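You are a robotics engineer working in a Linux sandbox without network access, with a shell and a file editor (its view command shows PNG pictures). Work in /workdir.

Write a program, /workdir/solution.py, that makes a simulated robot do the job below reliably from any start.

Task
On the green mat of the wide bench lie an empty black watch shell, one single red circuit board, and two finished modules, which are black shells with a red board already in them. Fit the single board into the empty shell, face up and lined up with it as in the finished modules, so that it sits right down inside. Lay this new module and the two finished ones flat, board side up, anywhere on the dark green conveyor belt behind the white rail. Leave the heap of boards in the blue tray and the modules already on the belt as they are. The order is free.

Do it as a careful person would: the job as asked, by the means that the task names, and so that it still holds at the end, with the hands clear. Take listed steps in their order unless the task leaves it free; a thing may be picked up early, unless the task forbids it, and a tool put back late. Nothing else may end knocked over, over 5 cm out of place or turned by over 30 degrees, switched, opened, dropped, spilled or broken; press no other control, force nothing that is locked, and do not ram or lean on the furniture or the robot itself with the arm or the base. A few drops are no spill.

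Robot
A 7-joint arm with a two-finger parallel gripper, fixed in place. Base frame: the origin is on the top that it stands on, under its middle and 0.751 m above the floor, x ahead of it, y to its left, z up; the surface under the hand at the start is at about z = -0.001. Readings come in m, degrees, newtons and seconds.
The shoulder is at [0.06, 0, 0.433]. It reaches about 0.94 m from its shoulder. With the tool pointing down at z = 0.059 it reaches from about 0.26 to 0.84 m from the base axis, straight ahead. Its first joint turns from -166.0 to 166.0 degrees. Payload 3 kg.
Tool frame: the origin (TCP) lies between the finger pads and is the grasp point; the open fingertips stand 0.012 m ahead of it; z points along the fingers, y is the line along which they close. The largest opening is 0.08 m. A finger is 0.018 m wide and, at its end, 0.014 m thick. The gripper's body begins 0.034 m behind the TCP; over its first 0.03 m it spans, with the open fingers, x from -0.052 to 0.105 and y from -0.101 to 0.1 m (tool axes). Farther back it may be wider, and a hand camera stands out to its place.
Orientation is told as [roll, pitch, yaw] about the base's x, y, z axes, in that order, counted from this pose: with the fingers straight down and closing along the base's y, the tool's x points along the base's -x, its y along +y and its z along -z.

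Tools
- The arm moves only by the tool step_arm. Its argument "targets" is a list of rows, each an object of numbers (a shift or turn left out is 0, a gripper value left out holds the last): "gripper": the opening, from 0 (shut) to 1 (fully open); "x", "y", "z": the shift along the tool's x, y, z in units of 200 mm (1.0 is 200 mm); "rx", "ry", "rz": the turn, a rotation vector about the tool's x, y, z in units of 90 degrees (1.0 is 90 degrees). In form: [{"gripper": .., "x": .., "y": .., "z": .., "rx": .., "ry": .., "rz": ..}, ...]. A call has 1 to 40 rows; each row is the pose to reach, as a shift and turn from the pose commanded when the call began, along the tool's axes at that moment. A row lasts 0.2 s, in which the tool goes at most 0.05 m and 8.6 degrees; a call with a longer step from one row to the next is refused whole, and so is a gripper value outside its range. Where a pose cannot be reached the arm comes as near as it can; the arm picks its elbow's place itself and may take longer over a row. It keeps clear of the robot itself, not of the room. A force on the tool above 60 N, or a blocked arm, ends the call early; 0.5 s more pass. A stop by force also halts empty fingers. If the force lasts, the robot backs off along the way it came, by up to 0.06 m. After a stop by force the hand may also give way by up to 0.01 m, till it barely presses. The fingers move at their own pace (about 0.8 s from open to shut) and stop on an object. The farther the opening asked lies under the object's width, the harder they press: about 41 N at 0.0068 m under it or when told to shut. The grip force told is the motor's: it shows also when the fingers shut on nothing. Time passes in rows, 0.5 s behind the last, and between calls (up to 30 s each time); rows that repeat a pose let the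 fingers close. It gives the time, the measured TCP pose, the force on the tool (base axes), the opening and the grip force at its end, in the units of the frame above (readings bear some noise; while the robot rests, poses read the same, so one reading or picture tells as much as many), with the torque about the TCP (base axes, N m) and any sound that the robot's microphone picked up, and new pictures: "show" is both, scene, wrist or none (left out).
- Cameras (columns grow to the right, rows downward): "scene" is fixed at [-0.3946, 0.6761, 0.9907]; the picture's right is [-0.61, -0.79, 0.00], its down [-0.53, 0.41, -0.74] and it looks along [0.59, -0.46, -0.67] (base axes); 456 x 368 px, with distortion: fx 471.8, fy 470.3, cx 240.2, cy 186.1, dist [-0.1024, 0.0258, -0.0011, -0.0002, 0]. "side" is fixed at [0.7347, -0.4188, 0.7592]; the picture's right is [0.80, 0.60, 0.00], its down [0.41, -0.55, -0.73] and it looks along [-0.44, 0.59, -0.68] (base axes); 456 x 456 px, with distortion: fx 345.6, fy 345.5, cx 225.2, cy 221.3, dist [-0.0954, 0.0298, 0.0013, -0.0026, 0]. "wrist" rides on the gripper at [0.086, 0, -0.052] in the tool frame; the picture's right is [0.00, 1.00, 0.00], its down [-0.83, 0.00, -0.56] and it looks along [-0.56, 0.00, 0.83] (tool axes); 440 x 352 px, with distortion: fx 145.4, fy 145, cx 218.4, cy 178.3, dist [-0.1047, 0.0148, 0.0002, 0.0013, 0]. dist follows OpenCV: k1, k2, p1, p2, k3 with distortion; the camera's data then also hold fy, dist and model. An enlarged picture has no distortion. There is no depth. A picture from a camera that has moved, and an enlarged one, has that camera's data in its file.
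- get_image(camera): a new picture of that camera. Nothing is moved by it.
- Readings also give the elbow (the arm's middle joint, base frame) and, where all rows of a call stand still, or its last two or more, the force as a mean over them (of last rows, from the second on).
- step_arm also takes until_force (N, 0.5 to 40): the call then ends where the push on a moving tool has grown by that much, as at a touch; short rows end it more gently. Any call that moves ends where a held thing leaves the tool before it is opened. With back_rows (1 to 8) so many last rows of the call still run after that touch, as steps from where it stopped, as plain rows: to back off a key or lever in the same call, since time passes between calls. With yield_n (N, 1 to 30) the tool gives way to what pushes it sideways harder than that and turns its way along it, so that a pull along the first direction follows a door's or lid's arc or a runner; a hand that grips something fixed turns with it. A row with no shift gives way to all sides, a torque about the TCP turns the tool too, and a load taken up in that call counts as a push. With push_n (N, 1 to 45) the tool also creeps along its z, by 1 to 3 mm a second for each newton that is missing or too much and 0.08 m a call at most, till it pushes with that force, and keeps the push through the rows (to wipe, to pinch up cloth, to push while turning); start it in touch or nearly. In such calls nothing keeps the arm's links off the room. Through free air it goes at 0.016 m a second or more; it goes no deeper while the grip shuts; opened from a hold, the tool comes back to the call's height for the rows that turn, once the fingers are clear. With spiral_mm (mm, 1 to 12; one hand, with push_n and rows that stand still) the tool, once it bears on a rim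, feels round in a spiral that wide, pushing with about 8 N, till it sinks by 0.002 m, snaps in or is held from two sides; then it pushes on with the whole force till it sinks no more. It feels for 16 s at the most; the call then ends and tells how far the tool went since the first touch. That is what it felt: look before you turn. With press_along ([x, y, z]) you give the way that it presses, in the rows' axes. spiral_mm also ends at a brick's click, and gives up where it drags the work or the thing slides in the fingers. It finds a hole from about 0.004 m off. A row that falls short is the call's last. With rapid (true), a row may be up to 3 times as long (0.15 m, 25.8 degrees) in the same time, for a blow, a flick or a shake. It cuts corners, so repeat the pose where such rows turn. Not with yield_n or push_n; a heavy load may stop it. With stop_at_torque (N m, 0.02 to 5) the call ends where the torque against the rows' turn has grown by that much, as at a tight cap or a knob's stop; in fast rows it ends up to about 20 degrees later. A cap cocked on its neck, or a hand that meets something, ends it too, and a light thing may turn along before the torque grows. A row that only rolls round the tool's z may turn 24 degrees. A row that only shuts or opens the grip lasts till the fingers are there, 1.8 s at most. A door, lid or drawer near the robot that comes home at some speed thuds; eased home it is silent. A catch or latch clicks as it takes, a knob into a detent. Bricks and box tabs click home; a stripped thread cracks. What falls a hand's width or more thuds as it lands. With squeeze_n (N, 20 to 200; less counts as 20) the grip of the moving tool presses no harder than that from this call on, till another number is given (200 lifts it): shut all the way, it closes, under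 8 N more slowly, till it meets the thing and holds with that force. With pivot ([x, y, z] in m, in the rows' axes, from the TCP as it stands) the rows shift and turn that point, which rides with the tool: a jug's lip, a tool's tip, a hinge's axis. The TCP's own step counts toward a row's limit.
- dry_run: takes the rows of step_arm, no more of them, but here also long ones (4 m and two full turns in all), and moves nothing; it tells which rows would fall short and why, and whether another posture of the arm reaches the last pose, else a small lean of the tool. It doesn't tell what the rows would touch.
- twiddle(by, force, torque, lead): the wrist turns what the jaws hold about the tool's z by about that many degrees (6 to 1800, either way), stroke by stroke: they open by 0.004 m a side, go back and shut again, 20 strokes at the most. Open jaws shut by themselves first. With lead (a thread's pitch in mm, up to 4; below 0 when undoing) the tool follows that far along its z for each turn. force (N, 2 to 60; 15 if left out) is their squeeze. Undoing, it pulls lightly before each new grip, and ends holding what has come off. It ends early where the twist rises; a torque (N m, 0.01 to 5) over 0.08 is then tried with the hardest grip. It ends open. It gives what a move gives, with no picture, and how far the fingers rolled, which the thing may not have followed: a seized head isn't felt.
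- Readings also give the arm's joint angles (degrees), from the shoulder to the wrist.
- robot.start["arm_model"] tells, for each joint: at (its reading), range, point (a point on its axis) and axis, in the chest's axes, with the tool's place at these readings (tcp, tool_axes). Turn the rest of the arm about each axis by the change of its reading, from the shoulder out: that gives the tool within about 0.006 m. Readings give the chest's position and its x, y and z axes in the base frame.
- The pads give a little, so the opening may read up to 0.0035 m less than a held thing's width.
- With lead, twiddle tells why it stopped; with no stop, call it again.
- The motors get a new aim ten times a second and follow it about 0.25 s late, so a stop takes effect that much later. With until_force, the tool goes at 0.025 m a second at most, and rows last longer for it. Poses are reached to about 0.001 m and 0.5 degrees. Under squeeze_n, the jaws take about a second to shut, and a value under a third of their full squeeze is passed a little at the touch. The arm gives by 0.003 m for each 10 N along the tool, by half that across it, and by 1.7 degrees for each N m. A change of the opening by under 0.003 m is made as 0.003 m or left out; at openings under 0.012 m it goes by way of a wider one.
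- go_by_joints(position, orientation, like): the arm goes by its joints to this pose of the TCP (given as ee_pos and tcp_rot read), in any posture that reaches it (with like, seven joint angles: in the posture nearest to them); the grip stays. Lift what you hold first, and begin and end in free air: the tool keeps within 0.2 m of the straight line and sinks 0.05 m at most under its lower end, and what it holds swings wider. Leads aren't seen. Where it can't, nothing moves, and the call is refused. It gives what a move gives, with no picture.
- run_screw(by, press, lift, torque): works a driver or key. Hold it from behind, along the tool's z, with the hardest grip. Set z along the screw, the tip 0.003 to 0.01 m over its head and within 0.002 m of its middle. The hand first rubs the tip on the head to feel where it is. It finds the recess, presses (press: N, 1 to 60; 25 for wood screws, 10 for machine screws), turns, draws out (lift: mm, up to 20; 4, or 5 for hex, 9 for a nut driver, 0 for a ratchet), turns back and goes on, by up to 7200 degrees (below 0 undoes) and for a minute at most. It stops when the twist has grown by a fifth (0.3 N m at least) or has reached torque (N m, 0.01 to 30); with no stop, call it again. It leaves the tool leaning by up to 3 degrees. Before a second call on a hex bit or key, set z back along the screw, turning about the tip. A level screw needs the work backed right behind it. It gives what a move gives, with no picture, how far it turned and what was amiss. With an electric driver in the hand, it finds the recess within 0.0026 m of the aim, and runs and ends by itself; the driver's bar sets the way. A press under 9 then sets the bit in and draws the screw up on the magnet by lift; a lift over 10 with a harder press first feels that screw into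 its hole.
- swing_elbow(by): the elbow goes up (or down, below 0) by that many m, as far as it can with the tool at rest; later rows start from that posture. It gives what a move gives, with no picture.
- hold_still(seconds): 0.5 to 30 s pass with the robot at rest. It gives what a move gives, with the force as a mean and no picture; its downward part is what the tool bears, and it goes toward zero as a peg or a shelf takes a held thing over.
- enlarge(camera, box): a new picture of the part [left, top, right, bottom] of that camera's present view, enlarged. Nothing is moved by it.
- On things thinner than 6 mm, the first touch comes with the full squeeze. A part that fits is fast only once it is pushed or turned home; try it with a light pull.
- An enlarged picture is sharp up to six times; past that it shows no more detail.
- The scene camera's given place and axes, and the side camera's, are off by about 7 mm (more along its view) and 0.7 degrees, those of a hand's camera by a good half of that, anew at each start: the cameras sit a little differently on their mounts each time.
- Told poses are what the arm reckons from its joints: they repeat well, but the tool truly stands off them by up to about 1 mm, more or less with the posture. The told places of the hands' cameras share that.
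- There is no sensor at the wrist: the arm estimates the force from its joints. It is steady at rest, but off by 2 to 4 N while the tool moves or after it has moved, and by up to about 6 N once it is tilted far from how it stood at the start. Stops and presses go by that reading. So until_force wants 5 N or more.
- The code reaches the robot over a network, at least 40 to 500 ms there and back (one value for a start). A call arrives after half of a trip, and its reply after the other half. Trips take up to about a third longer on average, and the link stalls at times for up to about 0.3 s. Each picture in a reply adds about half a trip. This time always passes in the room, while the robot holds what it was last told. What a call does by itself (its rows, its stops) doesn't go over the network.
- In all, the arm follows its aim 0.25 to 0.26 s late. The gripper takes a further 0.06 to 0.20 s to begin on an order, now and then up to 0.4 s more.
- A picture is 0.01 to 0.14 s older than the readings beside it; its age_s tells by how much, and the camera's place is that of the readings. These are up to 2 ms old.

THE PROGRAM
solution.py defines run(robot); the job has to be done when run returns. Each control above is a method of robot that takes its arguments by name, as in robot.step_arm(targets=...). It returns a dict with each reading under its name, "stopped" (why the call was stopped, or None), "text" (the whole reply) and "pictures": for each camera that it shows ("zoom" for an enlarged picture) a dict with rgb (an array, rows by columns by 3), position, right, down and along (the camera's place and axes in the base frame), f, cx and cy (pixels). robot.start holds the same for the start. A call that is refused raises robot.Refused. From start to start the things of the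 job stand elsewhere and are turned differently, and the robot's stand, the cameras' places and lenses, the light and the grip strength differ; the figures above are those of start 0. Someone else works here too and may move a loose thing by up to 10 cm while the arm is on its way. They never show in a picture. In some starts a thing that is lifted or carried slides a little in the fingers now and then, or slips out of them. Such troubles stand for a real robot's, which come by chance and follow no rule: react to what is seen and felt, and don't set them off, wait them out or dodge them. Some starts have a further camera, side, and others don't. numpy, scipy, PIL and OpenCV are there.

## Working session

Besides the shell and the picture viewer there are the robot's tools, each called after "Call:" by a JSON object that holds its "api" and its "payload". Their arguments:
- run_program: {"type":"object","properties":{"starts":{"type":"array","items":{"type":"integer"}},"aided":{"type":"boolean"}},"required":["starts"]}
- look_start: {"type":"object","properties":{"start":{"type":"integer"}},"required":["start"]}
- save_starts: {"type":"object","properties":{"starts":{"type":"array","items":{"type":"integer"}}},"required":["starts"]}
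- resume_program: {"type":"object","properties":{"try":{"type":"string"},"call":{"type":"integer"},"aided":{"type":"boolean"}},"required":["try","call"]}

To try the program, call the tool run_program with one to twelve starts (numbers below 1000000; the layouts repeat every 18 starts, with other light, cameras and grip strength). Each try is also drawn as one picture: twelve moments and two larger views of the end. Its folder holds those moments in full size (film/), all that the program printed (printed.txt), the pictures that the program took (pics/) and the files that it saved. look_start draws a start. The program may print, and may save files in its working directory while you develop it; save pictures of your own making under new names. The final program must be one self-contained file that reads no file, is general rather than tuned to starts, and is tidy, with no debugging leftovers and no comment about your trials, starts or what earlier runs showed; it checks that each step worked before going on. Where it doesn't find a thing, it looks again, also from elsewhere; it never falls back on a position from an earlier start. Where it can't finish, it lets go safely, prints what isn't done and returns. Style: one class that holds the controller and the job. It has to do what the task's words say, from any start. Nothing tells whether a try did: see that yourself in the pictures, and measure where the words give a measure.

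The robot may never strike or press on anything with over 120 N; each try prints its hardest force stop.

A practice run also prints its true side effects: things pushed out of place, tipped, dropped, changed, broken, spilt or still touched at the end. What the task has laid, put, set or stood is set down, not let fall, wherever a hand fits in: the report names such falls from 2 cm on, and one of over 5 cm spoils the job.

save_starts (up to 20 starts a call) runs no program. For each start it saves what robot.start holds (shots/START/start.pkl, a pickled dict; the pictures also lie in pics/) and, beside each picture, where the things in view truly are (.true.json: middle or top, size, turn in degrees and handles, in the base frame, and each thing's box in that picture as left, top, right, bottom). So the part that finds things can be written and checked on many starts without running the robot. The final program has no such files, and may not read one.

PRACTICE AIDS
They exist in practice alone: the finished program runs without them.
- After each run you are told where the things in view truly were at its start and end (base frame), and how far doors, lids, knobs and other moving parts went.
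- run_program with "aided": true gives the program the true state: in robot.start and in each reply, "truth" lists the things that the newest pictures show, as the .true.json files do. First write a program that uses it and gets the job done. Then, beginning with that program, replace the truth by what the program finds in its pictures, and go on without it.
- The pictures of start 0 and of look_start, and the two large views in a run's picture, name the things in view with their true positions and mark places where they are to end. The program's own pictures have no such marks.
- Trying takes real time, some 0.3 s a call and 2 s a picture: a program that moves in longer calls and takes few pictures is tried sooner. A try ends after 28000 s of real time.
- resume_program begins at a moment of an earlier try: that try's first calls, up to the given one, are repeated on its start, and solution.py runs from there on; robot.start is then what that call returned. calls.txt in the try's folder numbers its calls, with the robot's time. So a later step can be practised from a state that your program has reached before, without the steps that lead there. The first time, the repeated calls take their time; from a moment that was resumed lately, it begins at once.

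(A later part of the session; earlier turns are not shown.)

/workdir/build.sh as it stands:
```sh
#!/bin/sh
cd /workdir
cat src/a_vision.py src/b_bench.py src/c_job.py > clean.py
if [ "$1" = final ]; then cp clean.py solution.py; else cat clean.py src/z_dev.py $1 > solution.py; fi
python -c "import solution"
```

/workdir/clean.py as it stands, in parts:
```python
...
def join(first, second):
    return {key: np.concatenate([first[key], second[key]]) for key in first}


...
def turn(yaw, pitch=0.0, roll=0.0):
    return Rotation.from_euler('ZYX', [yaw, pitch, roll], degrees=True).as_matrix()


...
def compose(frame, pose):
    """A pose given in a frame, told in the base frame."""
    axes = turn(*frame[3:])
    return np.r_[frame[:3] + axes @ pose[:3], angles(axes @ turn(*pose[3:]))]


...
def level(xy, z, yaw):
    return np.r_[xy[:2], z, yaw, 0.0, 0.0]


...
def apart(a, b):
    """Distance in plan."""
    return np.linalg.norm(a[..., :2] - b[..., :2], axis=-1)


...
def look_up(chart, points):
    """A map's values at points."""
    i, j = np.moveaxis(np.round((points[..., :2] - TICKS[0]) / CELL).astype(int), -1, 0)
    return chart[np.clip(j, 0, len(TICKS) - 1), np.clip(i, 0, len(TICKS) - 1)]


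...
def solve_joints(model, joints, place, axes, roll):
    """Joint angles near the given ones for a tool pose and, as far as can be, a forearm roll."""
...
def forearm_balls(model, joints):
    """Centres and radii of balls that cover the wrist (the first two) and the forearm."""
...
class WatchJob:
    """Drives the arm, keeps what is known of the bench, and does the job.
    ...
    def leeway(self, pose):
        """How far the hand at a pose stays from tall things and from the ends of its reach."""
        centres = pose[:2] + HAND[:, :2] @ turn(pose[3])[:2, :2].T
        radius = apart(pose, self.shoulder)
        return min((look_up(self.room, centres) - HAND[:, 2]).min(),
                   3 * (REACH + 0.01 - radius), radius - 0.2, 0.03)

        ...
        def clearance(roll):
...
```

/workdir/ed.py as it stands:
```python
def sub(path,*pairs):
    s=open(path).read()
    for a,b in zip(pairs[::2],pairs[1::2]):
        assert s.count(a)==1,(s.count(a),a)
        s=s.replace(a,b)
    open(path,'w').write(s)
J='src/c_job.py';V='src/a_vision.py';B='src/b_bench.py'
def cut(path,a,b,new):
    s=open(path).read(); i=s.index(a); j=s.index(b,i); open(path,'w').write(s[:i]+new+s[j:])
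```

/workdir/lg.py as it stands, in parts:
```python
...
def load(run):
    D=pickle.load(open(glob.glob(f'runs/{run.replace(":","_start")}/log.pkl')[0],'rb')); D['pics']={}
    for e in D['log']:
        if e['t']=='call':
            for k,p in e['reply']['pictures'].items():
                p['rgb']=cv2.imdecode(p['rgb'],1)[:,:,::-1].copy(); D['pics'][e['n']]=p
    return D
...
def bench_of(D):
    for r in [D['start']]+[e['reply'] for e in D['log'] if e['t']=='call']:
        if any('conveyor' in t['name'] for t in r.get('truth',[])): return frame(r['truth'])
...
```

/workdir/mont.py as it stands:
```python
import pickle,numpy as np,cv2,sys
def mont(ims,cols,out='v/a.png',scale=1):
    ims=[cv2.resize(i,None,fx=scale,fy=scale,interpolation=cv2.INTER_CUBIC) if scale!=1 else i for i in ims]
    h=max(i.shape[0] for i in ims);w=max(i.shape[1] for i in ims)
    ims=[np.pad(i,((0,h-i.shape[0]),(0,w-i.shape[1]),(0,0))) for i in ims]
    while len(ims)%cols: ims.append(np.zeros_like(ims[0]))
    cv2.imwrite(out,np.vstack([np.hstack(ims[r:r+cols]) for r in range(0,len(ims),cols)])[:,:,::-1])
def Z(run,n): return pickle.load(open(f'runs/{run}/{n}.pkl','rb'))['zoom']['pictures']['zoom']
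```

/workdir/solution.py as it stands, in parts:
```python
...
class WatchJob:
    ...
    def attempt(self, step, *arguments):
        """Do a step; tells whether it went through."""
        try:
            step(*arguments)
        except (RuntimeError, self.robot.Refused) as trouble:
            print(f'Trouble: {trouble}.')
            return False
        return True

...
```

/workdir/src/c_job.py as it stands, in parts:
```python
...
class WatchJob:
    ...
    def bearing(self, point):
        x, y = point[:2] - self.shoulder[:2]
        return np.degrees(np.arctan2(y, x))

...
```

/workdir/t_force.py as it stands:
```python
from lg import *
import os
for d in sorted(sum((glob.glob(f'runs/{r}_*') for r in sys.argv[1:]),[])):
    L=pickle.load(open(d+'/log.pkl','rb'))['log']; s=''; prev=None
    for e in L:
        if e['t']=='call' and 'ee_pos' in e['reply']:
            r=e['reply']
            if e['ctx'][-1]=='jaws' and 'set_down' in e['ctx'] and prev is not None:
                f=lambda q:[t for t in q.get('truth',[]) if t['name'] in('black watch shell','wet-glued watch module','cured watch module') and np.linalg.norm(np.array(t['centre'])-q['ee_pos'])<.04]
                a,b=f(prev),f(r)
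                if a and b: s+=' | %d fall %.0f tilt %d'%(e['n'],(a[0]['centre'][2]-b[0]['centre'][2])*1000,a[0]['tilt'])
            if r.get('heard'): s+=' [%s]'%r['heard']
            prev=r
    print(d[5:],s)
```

```bash
cd /workdir && cat > t_tmp.py <<'E'
from lg import *
import clean as S
for run,n in (('030:77',148),('030:82',141),('030:83',171),('030:85',136)):
    D=load(run); fr=bench_of(D); st=D['start']; m=st['arm_model']; ch=np.array(st['chest position'])
    r=[e for e in D['log'] if e['t']=='call' and e['n']==n][0]['reply']
    pose=np.r_[r['ee_pos'],r['tcp_rot'][::-1]]; q=np.array(r['joint angles'])
    b=np.degrees(np.arctan2(pose[1],pose[0]-.06))
    print(run,'rel %.0f'%((pose[3]-b)%360),'r %.3f'%np.hypot(pose[0]-.06,pose[1]),q, m['range'][6])
    room=D['room'].astype(float)
    for w in (0,1):
        q0=q.copy()
        if w: q0[6]=110; q0[4]=20; q0[2]=10; q0[0]=b-10
        out=[]
        for roll in range(-60,61,15):
            j=S.solve_joints(m,q0,pose[:3]-ch,S.turn(*pose[3:])@S.TOOL_DOWN,roll)
            if j is None: out.append('-'); continue
            c,rad=S.forearm_balls(m,j); c=c+ch
            out.append('%d:%.0f/%.0f'%(j[4],1000*arm.clearance(st,j,fr)['press'][0],1000*(S.look_up(room,c)-rad)[:2].min()))
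        print('  ',w,*out)
E
python t_tmp.py
```

```text
030:77 rel 218 r 0.275 [  32.2   40.4  -17.3  163.2  -26.5  -24.8 -192.7] [-209.0, 119.0]
   0 -38:4/-46 -38:4/-46 -30:6/-49 -15:7/-41 -15:7/-41 -15:7/-41 -15:7/-41 -15:7/-41 -15:7/-41
   1 32:61/2 32:61/2 32:61/2 32:61/2 32:61/2 32:61/2 32:61/2 38:71/10 38:71/10
030:82 rel 220 r 0.293 [  77.4   39.8  -18.   160.2  -31.5  -21.7 -191.3] [-209.0, 119.0]
   0 -53:-23/-55 -44:-17/-55 -29:-9/-55 -18:-9/-55 -18:-9/-55 -18:-9/-55 -18:-9/-55 -18:-9/-55 -18:-9/-55
   1 30:37/-38 30:37/-38 30:37/-38 30:37/-38 30:37/-38 30:37/-38 30:37/-38 44:60/-37 53:74/-23
030:83 rel 228 r 0.260 [  34.1   44.5  -25.5  163.2  -36.6  -30.  -192. ] [-209.0, 119.0]
   0 -26:5/-46 -26:5/-46 -26:5/-46 -26:5/-46 -26:5/-46 -26:5/-46 -26:5/-46 -26:5/-46 -26:5/-46
   1 20:58/-6 20:58/-6 20:58/-6 20:58/-6 20:58/-6 20:58/-6 20:58/-6 20:58/-6 20:58/-6
030:85 rel 223 r 0.245 [  31.4   43.5  -16.6  166.6  -22.5  -31.1 -201.1] [-209.0, 119.0]
   0 - - - - - - - - -
   1 - - - - - - - - -
```

```bash
cd /workdir && grep -n -A8 "def unwound" src_shellgrip/c_job.py; diff <(sed -n '/def easiest/,/def take_posture/p' src_shellgrip/c_job.py) <(sed -n '/def easiest/,/def take_posture/p' src/c_job.py); cat > t_tmp.py <<'E'
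import pickle,glob,numpy as np,arm
from lg import bench_of
for f in sorted(glob.glob('runs/0*/log.pkl')):
    D=pickle.load(open(f,'rb')); fr=bench_of(D)
    if not fr: continue
    L=[e for e in D['log'] if e['t']=='call' and 'ee_pos' in e['reply']]
    c=[arm.clearance(D['start'],e['reply']['joint angles'],fr)['press'][0] for e in L]
    e=L[int(np.argmin(c))]; r=e['reply']
    if min(c)<0.04:
        b=np.degrees(np.arctan2(r['ee_pos'][1],r['ee_pos'][0]-.06))
        print(f[5:17],e['n'],min(c),'/'.join(e['ctx'][-2:]),'rel %.0f'%((r['tcp_rot'][2]-b)%360),'r %.3f'%np.hypot(r['ee_pos'][0]-.06,r['ee_pos'][1]),np.round(r['joint angles']))
E
python t_tmp.py
```

```text
166:    def unwound(self, goal):
167-        """The pose, with its yaw counted so that the wrist can turn to it."""
168-        centre = self.bearing(goal) + 50
169-        if abs(self.nearby(goal)[3] - centre) < 185:
170-            return self.nearby(goal)
171-        return np.r_[goal[:3], centre + wrap(goal[3] - centre), goal[4:]]
172-
173-    def in_reach(self, pose):
174-        """Whether the arm can bring the fingertips down to the mat at a pose."""
1c1
<     def easiest(self, poses):
---
>     def easiest(self, poses, favourite=None):
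5c5
<             return 2e-5 * twist + 0.002 * abs(pose[4]) - self.leeway(pose)
---
>             return 2e-5 * twist + 0.002 * pose[4] - self.leeway(pose) - 0.012 * (pose is favourite)
010_start11/ 134 0.03 take/travel rel 45 r 0.279 [ 22.  40.  -9. 163. -15. -24. -32.]
010_start13/ 136 0.015 deliver/take rel 40 r 0.262 [ 32.  48. -14. 161. -20. -31. -20.]
010_start14/ 127 0.022 take/travel rel 40 r 0.300 [ 24.  38. -11. 160. -21. -19. -21.]
010_start17/ 139 0.027 release/rise rel 40 r 0.293 [ 81.  44. -29. 157. -51. -26.   8.]
010_start4/l 269 0.012 take/feel_down rel 303 r 0.427 [ 126.  -86. -122.  132. -110.   65.  112.]
010_start6/l 135 0.023 take/rise rel 36 r 0.319 [ 71.  37.  -6. 158. -15. -16. -23.]
014_start20/ 148 0.019 take/travel rel 36 r 0.291 [ 26.  38.  -9. 162. -16. -21. -22.]
014_start21/ 156 0.022 deliver/take rel 44 r 0.273 [ 16.  47. -10. 160. -15. -28. -29.]
014_start23/ 176 0.023 take/travel rel 36 r 0.292 [ 26.  38.  -8. 162. -15. -21. -23.]
016_start11/ 182 0.028 pick_up/feel_down rel 45 r 0.280 [ 24.  46. -11. 160. -18. -26. -28.]
021_start49/ 181 0.037 take/pick_up rel 40 r 0.263 [ 17.  44.   4. 164.   6. -28. -46.]
021_start50/ 195 0.021 take/pick_up rel 40 r 0.299 [ 25.  45. -10. 158. -18. -23. -23.]
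023_start59/ 215 0.024 pick_up/travel rel 36 r 0.293 [ 26.  38. -10. 162. -17. -20. -20.]
023_start74/ 166 0.02 pick_up/travel rel 36 r 0.291 [ 26.  38.  -9. 162. -16. -21. -22.]
028_start13/ 179 -0.01 pick_up/rise rel 231 r 0.245 [ -16.   40.   13.  149. -135.   11. -118.]
028_start35/ 150 0.031 take/pick_up rel 233 r 0.310 [  69.   40.  -23.  155.  -50.  -20. -188.]
028_start59/ 167 -0.002 visit/travel rel 227 r 0.275 [  35.   42.  -24.  162.  -37.  -26. -192.]
029_start11/ 151 -0.002 visit/travel rel 229 r 0.261 [  33.   45.  -26.  163.  -38.  -30. -192.]
029_start13/ 163 -0.005 visit/travel rel 224 r 0.246 [  33.   44.  -18.  166.  -25.  -31. -199.]
029_start24/ 173 -0.001 visit/travel rel 219 r 0.299 [  77.   39.  -16.  160.  -31.  -20. -191.]
029_start59/ 188 -0.002 visit/travel rel 220 r 0.271 [  33.   42.  -20.  163.  -32.  -26. -190.]
030_start77/ 148 0.005 visit/travel rel 218 r 0.275 [  32.   40.  -17.  163.  -26.  -25. -193.]
030_start79/ 144 0.018 visit/travel rel 222 r 0.299 [  70.   40.  -17.  159.  -32.  -21. -193.]
030_start82/ 141 -0.009 visit/travel rel 220 r 0.293 [  77.   40.  -18.  160.  -32.  -22. -191.]
030_start83/ 171 0.001 visit/travel rel 228 r 0.260 [  34.   44.  -26.  163.  -37.  -30. -192.]
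030_start85/ 136 -0.006 visit/travel rel 223 r 0.245 [  31.   44.  -17.  167.  -22.  -31. -201.]
```

```bash
cd /workdir && cp -r src src_030 && python - <<'E'
from ed import *
sub(J,'''        """The pose, with its yaw counted so that the wrist can turn to it."""
        centre = self.bearing(goal) + 45
''','''        """The pose, with its yaw counted so that the wrist can turn to it.

        A folded arm rather turns clockwise past its last joint's end, which tucks the wrist in.
        """
        centre = self.bearing(goal) + np.interp(apart(goal, self.shoulder), (0.36, 0.46), (25, 45))
''')
E
./build.sh
```

```text
(no output)
```

Call:
{"api": "run_program", "payload": {"starts": [77,82,83,85], "aided": true}}

```text
start 77: the program ran to its end; ended at 290 s after 202 calls; force stops 0; side effects: none; picture: runs/031_start77/film.png
truly, at the start (base frame, m): wet-glued red circuit board middle [0.524, -0.047, 0.002], turned -136.0 degrees; work shell top [0.753, -0.036, 0.002], turned 60.0 degrees; black watch shell middle [0.753, -0.036, 0.002], turned 60.0 degrees; green conveyor belt middle [0.837, -0.283, -0.041], turned -136.0 degrees; wet-glued watch module middle [0.628, 0.085, 0.002], turned -150.0 degrees; cured watch module middle [0.341, 0.106, 0.002], turned -124.0 degrees; black phone middle [0.598, -0.37, 0.405], turned -140.0 degrees; press lever middle [0.215, -0.104, 0.26], turned to -0.0 degrees (shut 0.0, open 88.0); fitted red circuit board middle [0.66, -0.237, 0.406], turned -149.0 degrees; black watch module middle [0.663, -0.308, 0.404], turned -58.0 degrees; fitted red circuit board middle [0.657, -0.289, 0.424], turned -118.0 degrees; black watch module middle [0.676, -0.236, 0.404], turned -149.0 degrees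; black watch module middle [0.67, -0.281, 0.422], turned -118.0 degrees; black watch module middle [0.674, -0.292, 0.413], turned -105.0 degrees; black watch module middle [0.666, -0.329, 0.422], turned 44.0 degrees; fitted red circuit board middle [0.67, -0.315, 0.426], turned 44.0 degrees
truly, at the end (base frame, m): wet-glued red circuit board middle [0.774, -0.171, 0.001], turned 44.0 degrees; work shell top [0.769, -0.186, -0.002], turned 43.0 degrees; black watch shell middle [0.769, -0.186, -0.002], turned 43.0 degrees; green conveyor belt middle [0.837, -0.283, -0.041], turned -136.0 degrees; wet-glued watch module middle [0.728, -0.244, -0.002], turned 133.0 degrees; cured watch module middle [0.643, -0.3, -0.002], turned 42.0 degrees; black watch module middle [0.726, -0.196, 0.408], turned -144.0 degrees; fitted red circuit board middle [0.721, -0.209, 0.408], turned -144.0 degrees; black watch module middle [0.759, -0.177, 0.404], turned -55.0 degrees; red circuit board middle [0.769, -0.174, 0.427], turned 67.0 degrees; fitted red circuit board middle [0.66, -0.237, 0.406], turned -149.0 degrees; black watch module middle [0.676, -0.236, 0.404], turned -149.0 degrees; fitted red circuit board middle [0.771, -0.183, 0.415], turned -55.0 degrees; red circuit board middle [0.721, -0.212, 0.431], turned 14.0 degrees; black watch module middle [0.747, -0.222, 0.411], turned -141.0 degrees; black watch module middle [0.755, -0.218, 0.424], turned -94.0 degrees
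truly, parts that move: press lever turns from 0 (shut) to 88 (open) degrees: -0 at the start, -0 to -0 on the way, -0 at the end; ram of the press slides from 0 (shut) to 41 (open) mm: 0 at the start, 0 to 0 on the way, 0 at the end; slide table of the press slides from 0 (shut) to 75 (open) mm: 0 at the start, 0 to 0 on the way, 0 at the end
wall 335 cpu 25

start 82: the program ran to its end; ended at 265 s after 182 calls; force stops 0; side effects: none; picture: runs/031_start82/film.png
truly, at the start (base frame, m): wet-glued red circuit board middle [0.414, 0.325, 0.001], turned -91.0 degrees; work shell top [0.533, 0.427, 0.001], turned -105.0 degrees; black watch shell middle [0.533, 0.427, 0.002], turned -105.0 degrees; green conveyor belt middle [0.802, 0.382, -0.042], turned -91.0 degrees; wet-glued watch module middle [0.394, 0.491, 0.002], turned -105.0 degrees; cured watch module middle [0.176, 0.301, 0.002], turned -79.0 degrees; bonded red circuit board middle [0.186, 0.29, 0.004], turned -79.0 degrees; ram of the press middle [0.201, 0.101, 0.153], slid to 0.0 (shut 0.0, open 0.041); wet-glued red circuit board middle [0.398, 0.476, 0.004], turned -105.0 degrees; press lever middle [0.238, 0.064, 0.259], turned to -0.0 degrees (shut 0.0, open 88.0); heaped red circuit board middle [0.284, 0.709, 0.064], turned -109.0 degrees; heaped red circuit board middle [0.268, 0.714, 0.049], turned -99.0 degrees; heaped red circuit board middle [0.286, 0.734, 0.075], turned -39.0 degrees; heaped red circuit board middle [0.36, 0.705, 0.082], turned -34.0 degrees; heaped red circuit board middle [0.286, 0.725, 0.075], turned -31.0 degrees; heaped red circuit board middle [0.257, 0.738, 0.069], turned -76.0 degrees
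truly, at the end (base frame, m): wet-glued red circuit board middle [0.667, 0.388, 0.0], turned 88.0 degrees; work shell top [0.674, 0.374, -0.003], turned 88.0 degrees; black watch shell middle [0.674, 0.374, -0.002], turned 88.0 degrees; green conveyor belt middle [0.802, 0.382, -0.042], turned -91.0 degrees; wet-glued watch module middle [0.69, 0.304, -0.002], turned 178.0 degrees; cured watch module middle [0.664, 0.236, -0.002], turned -2.0 degrees; black watch module middle [0.662, 0.363, 0.407], turned -98.0 degrees; fitted red circuit board middle [0.645, 0.288, 0.405], turned -103.0 degrees; fitted red circuit board middle [0.668, 0.35, 0.408], turned -98.0 degrees; black watch module middle [0.656, 0.3, 0.403], turned -103.0 degrees; black watch module middle [0.672, 0.4, 0.404], turned -10.0 degrees; red circuit board middle [0.677, 0.409, 0.426], turned 112.0 degrees; red circuit board middle [0.67, 0.348, 0.43], turned 59.0 degrees; fitted red circuit board middle [0.684, 0.404, 0.414], turned -10.0 degrees; black watch module middle [0.696, 0.36, 0.41], turned -96.0 degrees; fitted red circuit board middle [0.688, 0.29, 0.41], turned -133.0 degrees
truly, parts that move: ram of the press slides from 0 (shut) to 41 (open) mm: 0 at the start, 0 to 0 on the way, 0 at the end; press lever turns from 0 (shut) to 88 (open) degrees: -0 at the start, -0 to -0 on the way, -0 at the end; lid of the hard case turns from 0 (shut) to 150 (open) degrees: -0 at the start, -0 to -0 on the way, -0 at the end; slide table of the press slides from 0 (shut) to 75 (open) mm: 0 at the start, 0 to 0 on the way, 0 at the end
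wall 304 cpu 25

start 83: the program ran to its end; ended at 366 s after 240 calls; force stops 0; side effects: none; picture: runs/031_start83/film.png
truly, at the start (base frame, m): wet-glued red circuit board middle [0.53, -0.055, 0.0], turned -131.0 degrees; work shell top [0.74, 0.014, -0.001], turned 95.0 degrees; black watch shell middle [0.74, 0.014, 0.0], turned 95.0 degrees; green conveyor belt middle [0.862, -0.264, -0.044], turned -131.0 degrees; wet-glued watch module middle [0.622, 0.085, 0.0], turned -145.0 degrees; cured watch module middle [0.334, 0.081, 0.0], turned -119.0 degrees; press lever middle [0.227, -0.139, 0.257], turned to -0.0 degrees (shut 0.0, open 88.0); wet-glued red circuit board middle [0.616, 0.071, 0.002], turned -145.0 degrees; ram of the press middle [0.223, -0.088, 0.151], slid to 0.0 (shut 0.0, open 0.041); bonded red circuit board middle [0.334, 0.066, 0.002], turned -119.0 degrees; fitted red circuit board middle [0.682, -0.233, 0.404], turned -144.0 degrees; black watch module middle [0.697, -0.231, 0.402], turned -144.0 degrees; black watch module middle [0.743, -0.187, 0.406], turned -139.0 degrees; black watch module middle [0.775, -0.165, 0.402], turned -50.0 degrees; red circuit board middle [0.784, -0.161, 0.425], turned 72.0 degrees; red circuit board middle [0.74, -0.203, 0.429], turned 18.0 degrees
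truly, at the end (base frame, m): wet-glued red circuit board middle [0.686, -0.261, -0.002], turned 48.0 degrees; work shell top [0.683, -0.276, -0.005], turned 48.0 degrees; black watch shell middle [0.683, -0.276, -0.004], turned 48.0 degrees; green conveyor belt middle [0.862, -0.264, -0.044], turned -131.0 degrees; wet-glued watch module middle [0.829, -0.138, -0.004], turned 138.0 degrees; cured watch module middle [0.749, -0.202, -0.004], turned 48.0 degrees; red circuit board middle [0.784, -0.161, 0.425], turned 72.0 degrees; fitted red circuit board middle [0.682, -0.233, 0.404], turned -144.0 degrees; black watch module middle [0.697, -0.231, 0.402], turned -144.0 degrees; red circuit board middle [0.74, -0.203, 0.429], turned 18.0 degrees; fitted red circuit board middle [0.716, -0.26, 0.409], turned -173.0 degrees; black watch module middle [0.728, -0.25, 0.407], turned -173.0 degrees; light blue tray middle [0.872, -0.073, 0.419], turned -143.0 degrees; red circuit board middle [0.778, -0.227, 0.442], turned 49.0 degrees; black watch module middle [0.696, -0.276, 0.42], turned -113.0 degrees; fitted red circuit board middle [0.683, -0.286, 0.422], turned -113.0 degrees
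truly, parts that move: press lever turns from 0 (shut) to 88 (open) degrees: -0 at the start, -0 to -0 on the way, -0 at the end; ram of the press slides from 0 (shut) to 41 (open) mm: 0 at the start, 0 to 0 on the way, 0 at the end; slide table of the press slides from 0 (shut) to 75 (open) mm: 0 at the start, 0 to 0 on the way, 0 at the end
Trouble: a part slipped out of the fingers.
Trouble: a part slipped out of the fingers.
wall 420 cpu 28

start 85: the program ran to its end; ended at 303 s after 186 calls; force stops 0; side effects: none; picture: runs/031_start85/film.png
truly, at the start (base frame, m): wet-glued red circuit board middle [0.506, -0.039, -0.002], turned -132.0 degrees; work shell top [0.673, 0.001, -0.002], turned 137.0 degrees; black watch shell middle [0.673, 0.001, -0.001], turned 137.0 degrees; green conveyor belt middle [0.837, -0.25, -0.045], turned -132.0 degrees; wet-glued watch module middle [0.6, 0.1, -0.001], turned -146.0 degrees; cured watch module middle [0.311, 0.099, -0.001], turned -120.0 degrees; wet-glued red circuit board middle [0.593, 0.087, 0.001], turned -146.0 degrees; bonded red circuit board middle [0.311, 0.084, 0.001], turned -120.0 degrees; ram of the press middle [0.199, -0.069, 0.15], slid to 0.0 (shut 0.0, open 0.041); press lever middle [0.203, -0.12, 0.256], turned to -0.0 degrees (shut 0.0, open 88.0); heaped red circuit board middle [0.715, 0.284, 0.079], turned -75.0 degrees; heaped red circuit board middle [0.66, 0.338, 0.061], turned -150.0 degrees; heaped red circuit board middle [0.723, 0.296, 0.083], turned 30.0 degrees; heaped red circuit board middle [0.678, 0.354, 0.072], turned -80.0 degrees; heaped red circuit board middle [0.651, 0.351, 0.046], turned -140.0 degrees; heaped red circuit board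 middle [0.671, 0.348, 0.072], turned -72.0 degrees
truly, at the end (base frame, m): wet-glued red circuit board middle [0.767, -0.149, -0.003], turned 137.0 degrees; work shell top [0.782, -0.152, -0.006], turned 138.0 degrees; black watch shell middle [0.782, -0.152, -0.005], turned 138.0 degrees; green conveyor belt middle [0.837, -0.25, -0.045], turned -132.0 degrees; wet-glued watch module middle [0.737, -0.201, -0.005], turned 138.0 degrees; cured watch module middle [0.657, -0.27, -0.005], turned 48.0 degrees; black watch module middle [0.719, -0.172, 0.404], turned -139.0 degrees; fitted red circuit board middle [0.715, -0.186, 0.405], turned -139.0 degrees; fitted red circuit board middle [0.657, -0.218, 0.402], turned -144.0 degrees; black watch module middle [0.75, -0.151, 0.401], turned -51.0 degrees; black watch module middle [0.673, -0.216, 0.401], turned -144.0 degrees; red circuit board middle [0.76, -0.147, 0.423], turned 71.0 degrees; red circuit board middle [0.715, -0.188, 0.428], turned 18.0 degrees; fitted red circuit board middle [0.763, -0.155, 0.411], turned -51.0 degrees; black watch module middle [0.742, -0.196, 0.408], turned -136.0 degrees; black watch module middle [0.749, -0.192, 0.421], turned -89.0 degrees
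truly, parts that move: ram of the press slides from 0 (shut) to 41 (open) mm: 0 at the start, 0 to 0 on the way, 0 at the end; press lever turns from 0 (shut) to 88 (open) degrees: -0 at the start, -0 to -0 on the way, -0 at the end; slide table of the press slides from 0 (shut) to 75 (open) mm: 0 at the start, 0 to 0 on the way, 0 at the end
wall 332 cpu 24
```

```bash
cd /workdir && python tr.py 031:77 031:82 031:83 031:85; sed -i "s#runs/0\*/log.pkl#runs/031*/log.pkl#" t_tmp.py; python t_tmp.py; python lg.py 031:85 130 160; python t_end.py 031; python t_land.py 031; python t_force.py 031
```

```text
== 031:77
35 cal [-1.0 3.0 8.4|-0.1 0.3 -0.4] 1.003 [1.1  1.03] [1.   1.02]
clear (0.029, 'shelf', 193)
== 031:82
33 cal [0.3 2.2 -4.7|-0.1 0.2 -0.2] 0.992 [0.98 1.02] [0.93 1.  ]
clear (0.022, 'shelf', 173)
== 031:83
33 cal [-2.6 0.8 3.6|-0.1 -0.2 0.2] 1.000 [1.13 0.94] [1.02 0.94]
48 find_shell/travel 20 stopped in row 8: the held thing left the tool; th
74 find_shell/travel 20 stopped in row 4: the held thing left the tool; th
clear (0.039, 'shelf', 234)
== 031:85
33 cal [-2.0 -0.6 1.6|-0.1 0.1 -0.1] 1.002 [0.94 1.14] [1.   1.06]
clear (0.034, 'shelf', 177)
130 t218 step release/rise  [708.7 -182.0 32.8|144.6 0.0 0.3] o25.9 F [0 0 0] q357 [   5   -9 -155]   
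   131 shell_under  -> [736.9 -200.7 -0.5|138.2 0.9 0.4] 
   131 measure  -> module [736.4 -200.4 -5.1|137.9 1.1 0.4] 
134 t221 step visit/travel  [580.3 -72.3 32.7|144.6 0.1 0.3] o25.9 F [1 0 0] q357 [   3  -12 -143]   
135 t225 step visit/travel  [388.5 148.1 35.3|60.0 -0.3 0.2] o25.9 F [0 0 0] q357 [ 10  38 -68]   
136 t226 step visit/travel  [326.4 129.6 32.9|60.0 0.2 0.0] o25.9 F [1 0 1] q357 [ 21  40 -70]   
   137 shell_under  -> [311.4 99.7 2.5|-119.5 0.4 0.0] 
   137 measure  -> module [311.2 99.5 -1.5|240.4 0.8 0.3] 
139 t229 step grip/jaws  [326.6 129.9 33.0|59.9 0.3 0.0] o46.7 F [1 0 1] q357 [ 21  40 -70]   
140 t230 step grip/travel  [388.3 147.9 33.3|59.9 -0.3 0.1] o46.7 F [-1  0  1] q357 [ 12  42 -72]   
141 t235 step grip/travel  [396.7 125.0 32.9|-85.9 -0.2 0.1] o46.7 F [0 0 2] q357 [ 4 87 32]   
142 t237 step grip/travel  [400.3 120.2 32.6|-119.8 0.1 -0.1] o46.7 F [0 0 1] q357 [ 1 88 65]   
143 t238 step grip/travel  [307.0 91.0 33.7|-119.7 0.2 0.0] o46.7 F [0 0 1] q357 [-11 130  30]   
144 t239 step take/grip  [306.3 90.8 19.8|-119.1 -0.3 0.2] o46.7 F [0 0 1] q357 [-12 132  28]   
   145 board_at  -> [311.0 98.9 -1.1|240.5 0.9 0.5] 
146 t242 step grip/feel_down {'until_force': 6} [306.8 91.4 7.1|-119.2 -0.3 0.2] o46.7 F [0 0 2] q357 [-13 133  28]  stopped in row 9: the force on the tool changed by as much as was asked; th 
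147 t244 step grip/feel_down {'until_force': 6} [306.8 91.4 7.1|-119.2 -0.2 0.1] o46.7 F [0 0 1] q357 [-13 133  28]  stopped in row 3: the force on the tool changed by as much as was asked; th 
148 t246 step grip/jaws  [306.7 91.5 7.1|-119.1 -0.2 0.1] o32.1 F [0 0 1] q357 [-13 133  28]   
149 t247 step deliver/take  [306.6 91.6 11.6|-119.2 -0.2 0.2] o32.1 F [0 1 0] q357 [-12 132  28]   
150 t250 step deliver/take  [399.8 119.8 11.5|-119.2 -0.3 0.2] o32.1 F [0 1 0] q357 [ 4 98 53]   
151 t251 step set_down/feel_down {'until_force': 6} [399.9 120.4 6.9|-119.2 -0.2 0.1] o32.1 F [0 1 0] q357 [  4 100  51]  stopped in row 5: the force on the tool changed by as much as was asked; th 
152 t252 step set_down/feel_down {'until_force': 6} [400.0 120.3 6.9|-119.1 -0.2 0.2] o32.1 F [1 1 1] q357 [  4 100  51]  stopped in row 2: the force on the tool changed by as much as was asked; th 
153 t254 step release/jaws  [399.8 120.2 6.9|-119.1 -0.2 0.1] o42.1 F [0 1 0] q357 [  4 100  51]   
154 t255 step release/rise  [399.4 119.5 33.1|-119.1 -0.2 0.1] o42.1 F [0 0 0] q357 [ 5 85 66]   
156 t257 step visit/travel  [392.7 97.8 33.0|-112.5 0.3 0.0] o42.1 F [0 0 2] q357 [  3 100  42]   
   157 shell_under  -> [404.2 128.0 3.0|-119.4 -0.1 -0.0] 
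   157 measure  -> module [404.1 128.0 -0.9|240.6 1.0 0.5] 
159 t259 step grip/jaws  [392.3 97.7 32.6|-112.6 0.2 0.0] o30.0 F [0 0 2] q357 [  4 100  42]   
160 t261 step take/grip  [389.2 98.5 21.1|-112.1 0.5 0.5] o30.0 F [0 1 2] q357 [ -1 109  34]   
031_start77  | d56 own34 oth195 t0 | d52 own33 oth129 t0 | d50 own33 oth33 t0 3
031_start82  | d45 own34 oth166 t0 | d45 own29 oth101 t0 | d45 own29 oth31 t0 3
031_start83  | d45 own36 oth51 t0 | d49 own34 oth228 t0 | d47 own34 oth148 t0 3
031_start85  | d50 own23 oth210 t0 | d49 own23 oth147 t0 | d52 own36 oth47 t0 3
031:83 48 w16 f20 off path 1 mm, behind stop 5, yaw diff -3 None
031:83 74 w16 f24 off path 0 mm, behind stop 6, yaw diff 2 None
031_start77  [snap] | 115 fall 0 tilt 0 | 141 fall 0 tilt 0 | 171 fall 0 tilt 0 | 195 fall 0 tilt 0
031_start82  [snap] | 102 fall 0 tilt 0 | 128 fall 0 tilt 1 | 152 fall 0 tilt 0 | 175 fall 0 tilt 0
031_start83  | 112 fall 0 tilt 0 | 138 fall 0 tilt 0 | 160 fall 0 tilt 0 [snap] | 233 fall 0 tilt 0
031_start85  [snap] | 105 fall 0 tilt 0 | 129 fall 0 tilt 0 | 153 fall 0 tilt 0 | 178 fall 0 tilt 0
```

```bash
cd /workdir && python lg.py 031:85 163 186 | cut -c1-150; for r in 77 82 83; do python lg.py 031:$r 135 240 | grep -E "travel|posture" | cut -c1-120; echo; done
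```

```text
163 t265 step grip/feel_down {'until_force': 6} [389.3 98.5 7.0|-112.1 0.5 0.4] o30.0 F [0 0 1] q357 [ -3 112  32]  stopped in row 3: the force on the
164 t266 step take/grip  [388.9 99.5 7.1|-112.1 1.1 0.6] o30.0 F [0 0 1] q357 [ -4 114  30]   
165 t268 step take/grip  [388.9 98.2 8.2|-112.1 1.1 0.6] o30.0 F [1 0 1] q357 [ -4 114  30]   
166 t269 step take/grip  [389.5 99.1 8.1|-112.1 1.2 0.6] o30.0 F [1 0 1] q357 [ -4 114  30]   
167 t271 step grip/jaws  [390.3 99.1 8.4|-112.1 1.2 0.6] o15.9 F [0 0 1] q357 [ -4 114  30]   
168 t272 step take/rise  [390.3 99.2 32.2|-112.0 1.2 0.6] o15.9 F [-1  0  1] q357 [  0 108  35]   
   169 board_at  -> [405.1 127.3 23.3|-119.8 1.1 0.3] 
   169 shell_under  -> [405.3 127.2 27.1|-120.1 0.2 -0.3] 
   169 belt_place  -> [654.5 -266.4 20.2|47.6 0.0 0.0] 
170 t274 step deliver/travel  [403.2 107.7 32.7|-112.1 0.0 0.2] o15.9 F [-1  1  1] q357 [ 4 89 54]   
171 t279 step deliver/travel  [519.2 -82.0 32.6|29.7 0.3 0.1] o15.9 F [-1  1  0] q357 [ -3  20 -55]   
172 t281 step deliver/travel  [540.4 -115.2 33.5|55.3 -0.2 -0.4] o15.9 F [0 1 1] q357 [ -1   6 -74]   
173 t284 step deliver/travel  [675.6 -241.9 28.5|55.7 0.1 0.2] o15.9 F [1 0 1] q357 [ -3   5 -80]   
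   174 board_at  -> [655.3 -266.0 19.1|48.0 0.1 0.0] 
175 t286 step work/deliver  [675.0 -242.5 21.3|55.2 0.1 0.3] o15.9 F [1 1 0] q357 [ -3   5 -80]   
176 t289 step set_down/feel_down {'until_force': 6} [674.6 -242.8 4.8|55.3 0.3 0.4] o15.9 F [0 1 2] q357 [ -3   5 -80]  stopped in row 11: the force o
177 t291 step set_down/feel_down {'until_force': 6} [674.9 -243.2 4.4|55.1 0.6 0.5] o15.9 F [-1  1  2] q357 [ -3   5 -79]  stopped in row 3: the force
178 t292 step release/jaws  [674.6 -242.1 4.4|55.1 0.3 0.2] o25.9 F [0 1 2] q357 [ -3   5 -79]   
179 t293 step release/rise  [675.2 -242.7 33.2|55.1 0.3 0.1] o25.9 F [0 0 1] q357 [ -3   5 -79]   
   180 shell_under  -> [657.5 -269.0 -0.6|48.4 0.8 0.8] 
   180 measure  -> module [657.5 -269.0 -4.7|48.6 1.2 0.9] 
181 t296 step overhead/travel  [538.7 -116.3 33.9|55.1 0.1 0.3] o25.9 F [0 0 0] q357 [ -1   6 -73]   
182 t298 step overhead/travel  [519.7 43.7 33.3|55.5 -0.2 0.0] o25.9 F [-1 -1  0] q357 [ -1   9 -57]   
183 t301 step survey/overhead  [519.8 43.4 400.0|5.2 0.2 0.0] o25.9 F [0 0 0] q357 [-17  -5   4]   
184 t302 step survey/overhead  [538.5 30.3 399.6|3.8 -0.2 0.0] o25.9 F [0 0 1] q357 [-18  -4   3]   
   186 survey  ->  
135 t199 go_b pose_elbow/take_posture  [604.5 -84.2 35.9|140.8 -0.2 0.2] o16.0 F [1 0 0] q357 [   1   -2 -148]   
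136 t202 step deliver/travel  [704.6 -221.3 31.4|140.9 0.1 0.5] o16.0 F [-2  0  2] q357 [   1   -2 -158]   
147 t213 step visit/travel  [603.7 -84.2 36.2|140.3 0.3 0.0] o26.0 F [ 0 -2  1] q357 [   0   -2 -147]   
148 t216 step visit/travel  [387.8 147.9 36.2|55.9 0.1 0.0] o26.0 F [ 1 -1  2] q357 [ 11  45 -70]   
149 t218 go_b pose_elbow/take_posture  [388.1 147.8 35.9|56.1 0.3 -0.1] o26.0 F [2 0 2] q357 [  4  17 -45]   
150 t219 step visit/travel  [357.7 141.6 36.6|56.0 -0.2 0.2] o26.0 F [ 2 -1  2] q357 [  7  16 -44]   
154 t222 step grip/travel  [387.5 147.5 35.7|56.0 0.2 -0.1] o47.0 F [-1 -1  1] q357 [  4  16 -45]   
155 t227 step grip/travel  [391.1 142.5 36.8|-84.8 0.1 0.4] o47.0 F [0 0 1] q357 [12 80 38]   
156 t229 step grip/travel  [391.6 139.4 36.1|-124.0 0.1 -0.2] o47.0 F [-1  0  1] q357 [ 4 85 74]   
157 t230 step grip/travel  [335.7 99.3 36.5|-124.1 -0.1 0.1] o47.0 F [ 2 -1  0] q357 [ -8 120  42]   
174 t250 step visit/travel  [383.5 117.7 37.2|-116.6 0.2 -0.1] o42.0 F [1 0 0] q357 [  6 100  50]   
178 t254 step grip/travel  [379.6 119.7 36.4|-117.2 -0.3 0.9] o29.8 F [ 1 -2  1] q357 [  3 105  46]   
187 t264 step deliver/travel  [396.1 136.5 36.9|-117.2 0.1 0.6] o16.2 F [-1 -1  2] q357 [ 6 85 66]   
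188 t269 step deliver/travel  [522.4 -97.8 34.7|24.5 0.4 0.2] o16.2 F [-2  2  1] q357 [ -2  10 -44]   
189 t270 step deliver/travel  [543.8 -140.5 35.3|50.1 -0.3 0.2] o16.2 F [0 0 1] q357 [  0   1 -67]   
190 t274 step deliver/travel  [667.1 -276.1 33.4|50.0 -0.2 0.2] o16.2 F [0 1 2] q357 [  1  -1 -74]   
198 t284 step overhead/travel  [543.5 -140.7 36.8|50.3 0.0 -0.5] o26.0 F [ 0 -2  1] q357 [  0  -2 -65]   
199 t286 step overhead/travel  [564.3 35.8 35.3|50.0 0.1 0.3] o26.0 F [ 0 -2  1] q357 [  0   2 -47]   

135 t199 step visit/travel  [172.0 328.0 37.0|103.9 -0.2 0.0] o25.8 F [ 0 -2  0] q357 [ 15  48 -74]   
139 t202 step grip/travel  [191.6 355.8 34.7|104.0 -0.1 0.2] o46.9 F [ 0 -1  1] q357 [  7  47 -74]   
140 t207 step grip/travel  [201.2 349.5 35.4|-38.0 0.0 0.0] o46.9 F [ 1 -2  2] q357 [-8 83 39]   
141 t209 step grip/travel  [204.2 348.4 35.8|-78.6 -0.1 -0.1] o46.9 F [ 0 -1  0] q357 [-12  84  79]   
142 t210 step grip/travel  [177.9 292.2 35.8|-78.3 0.2 0.2] o46.9 F [0 0 1] q357 [-11 111  54]   
155 t225 step visit/travel  [213.4 327.2 35.9|-70.9 -0.1 0.1] o42.2 F [ 1 -1  1] q357 [-8 90 63]   
166 t237 step deliver/travel  [211.9 347.4 35.7|-71.0 0.1 0.2] o16.0 F [ 1 -1  0] q357 [-7 82 71]   
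167 t242 step deliver/travel  [478.2 239.9 34.5|3.4 0.3 0.0] o16.0 F [ 0  0 -1] q357 [-15  51 -12]   
168 t243 step deliver/travel  [483.6 235.9 35.5|5.3 0.0 -0.3] o16.0 F [ 1 -1  0] q357 [-16  50 -13]   
169 t245 go_b pose_elbow/take_posture  [483.3 236.1 35.7|5.2 -0.1 -0.4] o16.0 F [ 0 -1  0] q357 [-3 14 14]   
170 t249 step deliver/travel  [694.7 234.4 31.8|5.3 0.0 0.8] o16.0 F [ 0 -1  2] q357 [-5 10  9] ('shelf', (0.028, 'fore'
178 t259 step overhead/travel  [483.9 235.6 35.0|5.2 -0.3 0.0] o26.2 F [ 0 -1  1] q357 [-2 12 14]   
179 t261 step overhead/travel  [375.3 379.0 34.3|5.6 -0.2 -0.2] o26.2 F [ 1 -2  2] q357 [-4 16 32]   

141 t219 step visit/travel  [400.4 68.5 33.9|-112.5 0.0 -0.3] o42.0 F [ 0  0 -1] q357 [16 58 72]   
152 t232 step deliver/travel  [411.7 88.3 34.6|-112.1 0.4 0.0] o16.0 F [-1 -1 -1] q357 [13 61 73]   
153 t237 step deliver/travel  [602.1 -27.9 33.9|30.1 0.2 -0.2] o16.0 F [ 0 -1 -1] q357 [  3 -11 -25]   
154 t238 step deliver/travel  [636.1 -48.4 34.5|56.3 -0.2 0.2] o16.0 F [0 1 1] q357 [  9 -19 -48]   
155 t242 step deliver/travel  [769.1 -174.8 29.4|56.3 -0.7 0.4] o16.0 F [-1  0  0] q357 [ 12 -15 -63]   
163 t253 step visit/travel  [636.5 -48.1 35.0|56.1 -0.2 0.0] o26.0 F [ 1 -2  0] q357 [  8 -19 -48]   
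164 t258 step visit/travel  [547.5 -40.2 33.9|-80.9 0.1 0.0] o26.0 F [ 0 -1  0] q357 [-8 34 50]   
167 t261 step grip/travel  [545.3 -43.3 34.5|-80.3 -1.1 0.6] o30.0 F [ 1 -1 -2] q357 [-8 34 50]   
178 t278 step find_shell/travel  [653.4 24.5 33.6|63.1 -0.1 0.1] o15.8 F [-1 -1  0] q357 [ 10 -21 -47]   
179 t280 step find_shell/travel  [683.6 44.2 34.8|103.9 -0.1 0.0] o15.8 F [0 0 0] q357 [ 18 -32 -80]   
180 t282 step find_shell/travel  [687.6 52.9 32.8|103.9 0.4 0.0] o15.8 F [1 0 1] q357 [ 17 -32 -79]   
183 t284 step insert/travel  [735.7 46.1 33.3|103.5 0.1 -0.4] o15.8 F [-1  0 -1] q357 [ 18 -29 -83]   
198 t300 step press/travel  [704.0 27.7 35.0|103.4 0.0 -0.1] o0.0 F [0 0 0] q357 [ 18 -30 -82]   
199 t303 step press/travel  [703.8 28.2 34.0|5.2 0.3 0.1] o0.0 F [-1 -1 -1] q357 [ 1 -2 -2]   
200 t304 step press/travel  [760.1 15.4 33.4|4.9 -0.1 -0.1] o0.0 F [0 0 0] q357 [ 1 -2 -3]   
211 t320 step visit/travel  [704.3 27.1 34.5|4.9 -0.3 -0.2] o34.0 F [ 0 -1  0] q357 [ 1 -2 -1]   
212 t323 step visit/travel  [704.1 28.8 33.9|102.4 0.0 0.1] o34.0 F [-1  0 -1] q357 [ 18 -30 -81]   
213 t324 step visit/travel  [733.5 46.1 33.9|102.2 0.0 0.2] o34.0 F [ 0 -1 -1] q357 [ 18 -29 -82]   
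217 t328 step grip/travel  [737.7 45.8 34.2|102.7 0.3 0.9] o30.0 F [0 0 0] q357 [ 18 -28 -83]   
225 t339 step deliver/travel  [704.0 28.3 34.5|102.2 0.1 0.2] o16.0 F [-1 -1  0] q357 [ 17 -30 -81]   
226 t343 step deliver/travel  [572.7 -119.9 33.7|56.0 0.1 0.1] o16.0 F [0 0 1] q357 [  6 -21 -54]   
227 t344 go_b pose_elbow/take_posture  [572.5 -119.4 33.9|55.9 0.0 0.1] o16.0 F [2 0 0] q357 [  0  -2 -68]   
228 t348 step deliver/travel  [702.6 -251.1 29.8|55.9 0.0 0.1] o16.0 F [ 0 -1 -1] q357 [  2  -2 -76]   
236 t359 step overhead/travel  [572.0 -119.8 34.9|55.7 -0.3 0.1] o26.0 F [ 1 -1  0] q357 [  1  -3 -66]   
237 t361 step overhead/travel  [551.9 40.3 34.0|55.7 -0.3 0.2] o26.0 F [ 1  0 -2] q357 [  1  -1 -50]   
```

```bash
cd /workdir && cat > t_tmp.py <<'E'
import pickle,glob,numpy as np
import clean as S
from types import SimpleNamespace as N
for f in sorted(glob.glob('runs/02[89]*/log.pkl')+glob.glob('runs/03*/log.pkl')):
    D=pickle.load(open(f,'rb'))
    job=S.WatchJob(N(start=D['start'])); job.room=D['room'].astype(float)
    for e in D['log']:
        if e['t']=='fn' and e['name']=='best_grip' and e['ctx'][-1]=='grip' and e['args'][0]['kind']!='board':
            p=e['args'][0]['pose']; g=e['out']
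            pl=lambda o:S.compose(p,S.level(o,0,o[3]))
            sh=pl(S.SHELL_GRIP); fl=sh+[0,0,0,180,0,0]; ba=pl(S.BATTERY)
            if S.apart(g,p)<0.02 or job.leeway(ba)<.029:
                print(f[5:16],'shell' if S.apart(g,p)<.02 else 'batt ','rel %.0f'%((g[3]-job.bearing(g))%360),'lean %.0f'%g[4],'r %.3f'%S.apart(p,job.shoulder),'leeway batt %.0f shell %.0f flipped %.0f'%tuple(1000*job.leeway(x) for x in (ba,sh,fl)))
E
python t_tmp.py
```

```text
029_start11 shell rel 225 lean 0 r 0.285 leeway batt 30 shell 30 flipped 8
029_start13 shell rel 220 lean 0 r 0.269 leeway batt 30 shell 30 flipped -0
029_start24 shell rel 216 lean 0 r 0.326 leeway batt 22 shell 30 flipped 8
029_start35 shell rel 42 lean 12 r 0.294 leeway batt -1 shell 16 flipped 11
029_start59 shell rel 216 lean 0 r 0.300 leeway batt 30 shell 30 flipped 3
030_start75 shell rel 224 lean 0 r 0.279 leeway batt 30 shell 30 flipped 3
030_start77 shell rel 216 lean 0 r 0.300 leeway batt 30 shell 30 flipped -3
030_start79 shell rel 39 lean 0 r 0.295 leeway batt -15 shell 7 flipped 4
030_start81 shell rel 227 lean 0 r 0.279 leeway batt 30 shell 30 flipped 8
030_start82 shell rel 214 lean 0 r 0.322 leeway batt 12 shell 30 flipped 8
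030_start83 shell rel 226 lean 0 r 0.285 leeway batt 30 shell 30 flipped 5
030_start83 shell rel 46 lean 0 r 0.366 leeway batt 30 shell 30 flipped 30
030_start85 shell rel 220 lean 0 r 0.270 leeway batt 30 shell 30 flipped 3
030_start85 shell rel 221 lean 0 r 0.368 leeway batt 30 shell 30 flipped 30
031_start77 shell rel 216 lean 0 r 0.300 leeway batt 30 shell 30 flipped -3
031_start82 shell rel 214 lean 0 r 0.323 leeway batt 13 shell 30 flipped 12
031_start83 shell rel 225 lean 0 r 0.286 leeway batt 30 shell 30 flipped 3
031_start85 shell rel 220 lean 0 r 0.270 leeway batt 30 shell 30 flipped 7
```

```bash
cd /workdir && python - <<'E'
from ed import *
sub(J,'except (RuntimeError, self.robot.Refused) as trouble:','except (RuntimeError, ValueError, self.robot.Refused) as trouble:')
E
./build.sh final; awk 'length>100' solution.py | wc -l; python -m pyflakes solution.py 2>&1 | head; grep -n "print(\|open(\|truth\|pickle" solution.py; wc solution.py
```

```text
0
python3.13: No module named pyflakes
1184:            print(f'Trouble: {trouble}.')
1198:            print('Not done: the loose board was not seen to sit right down in the shell.')
1200:            print(f'Not done: {self.laid} of {MODULES} modules are laid on the belt, and '
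 1205  7195 60196 solution.py
```

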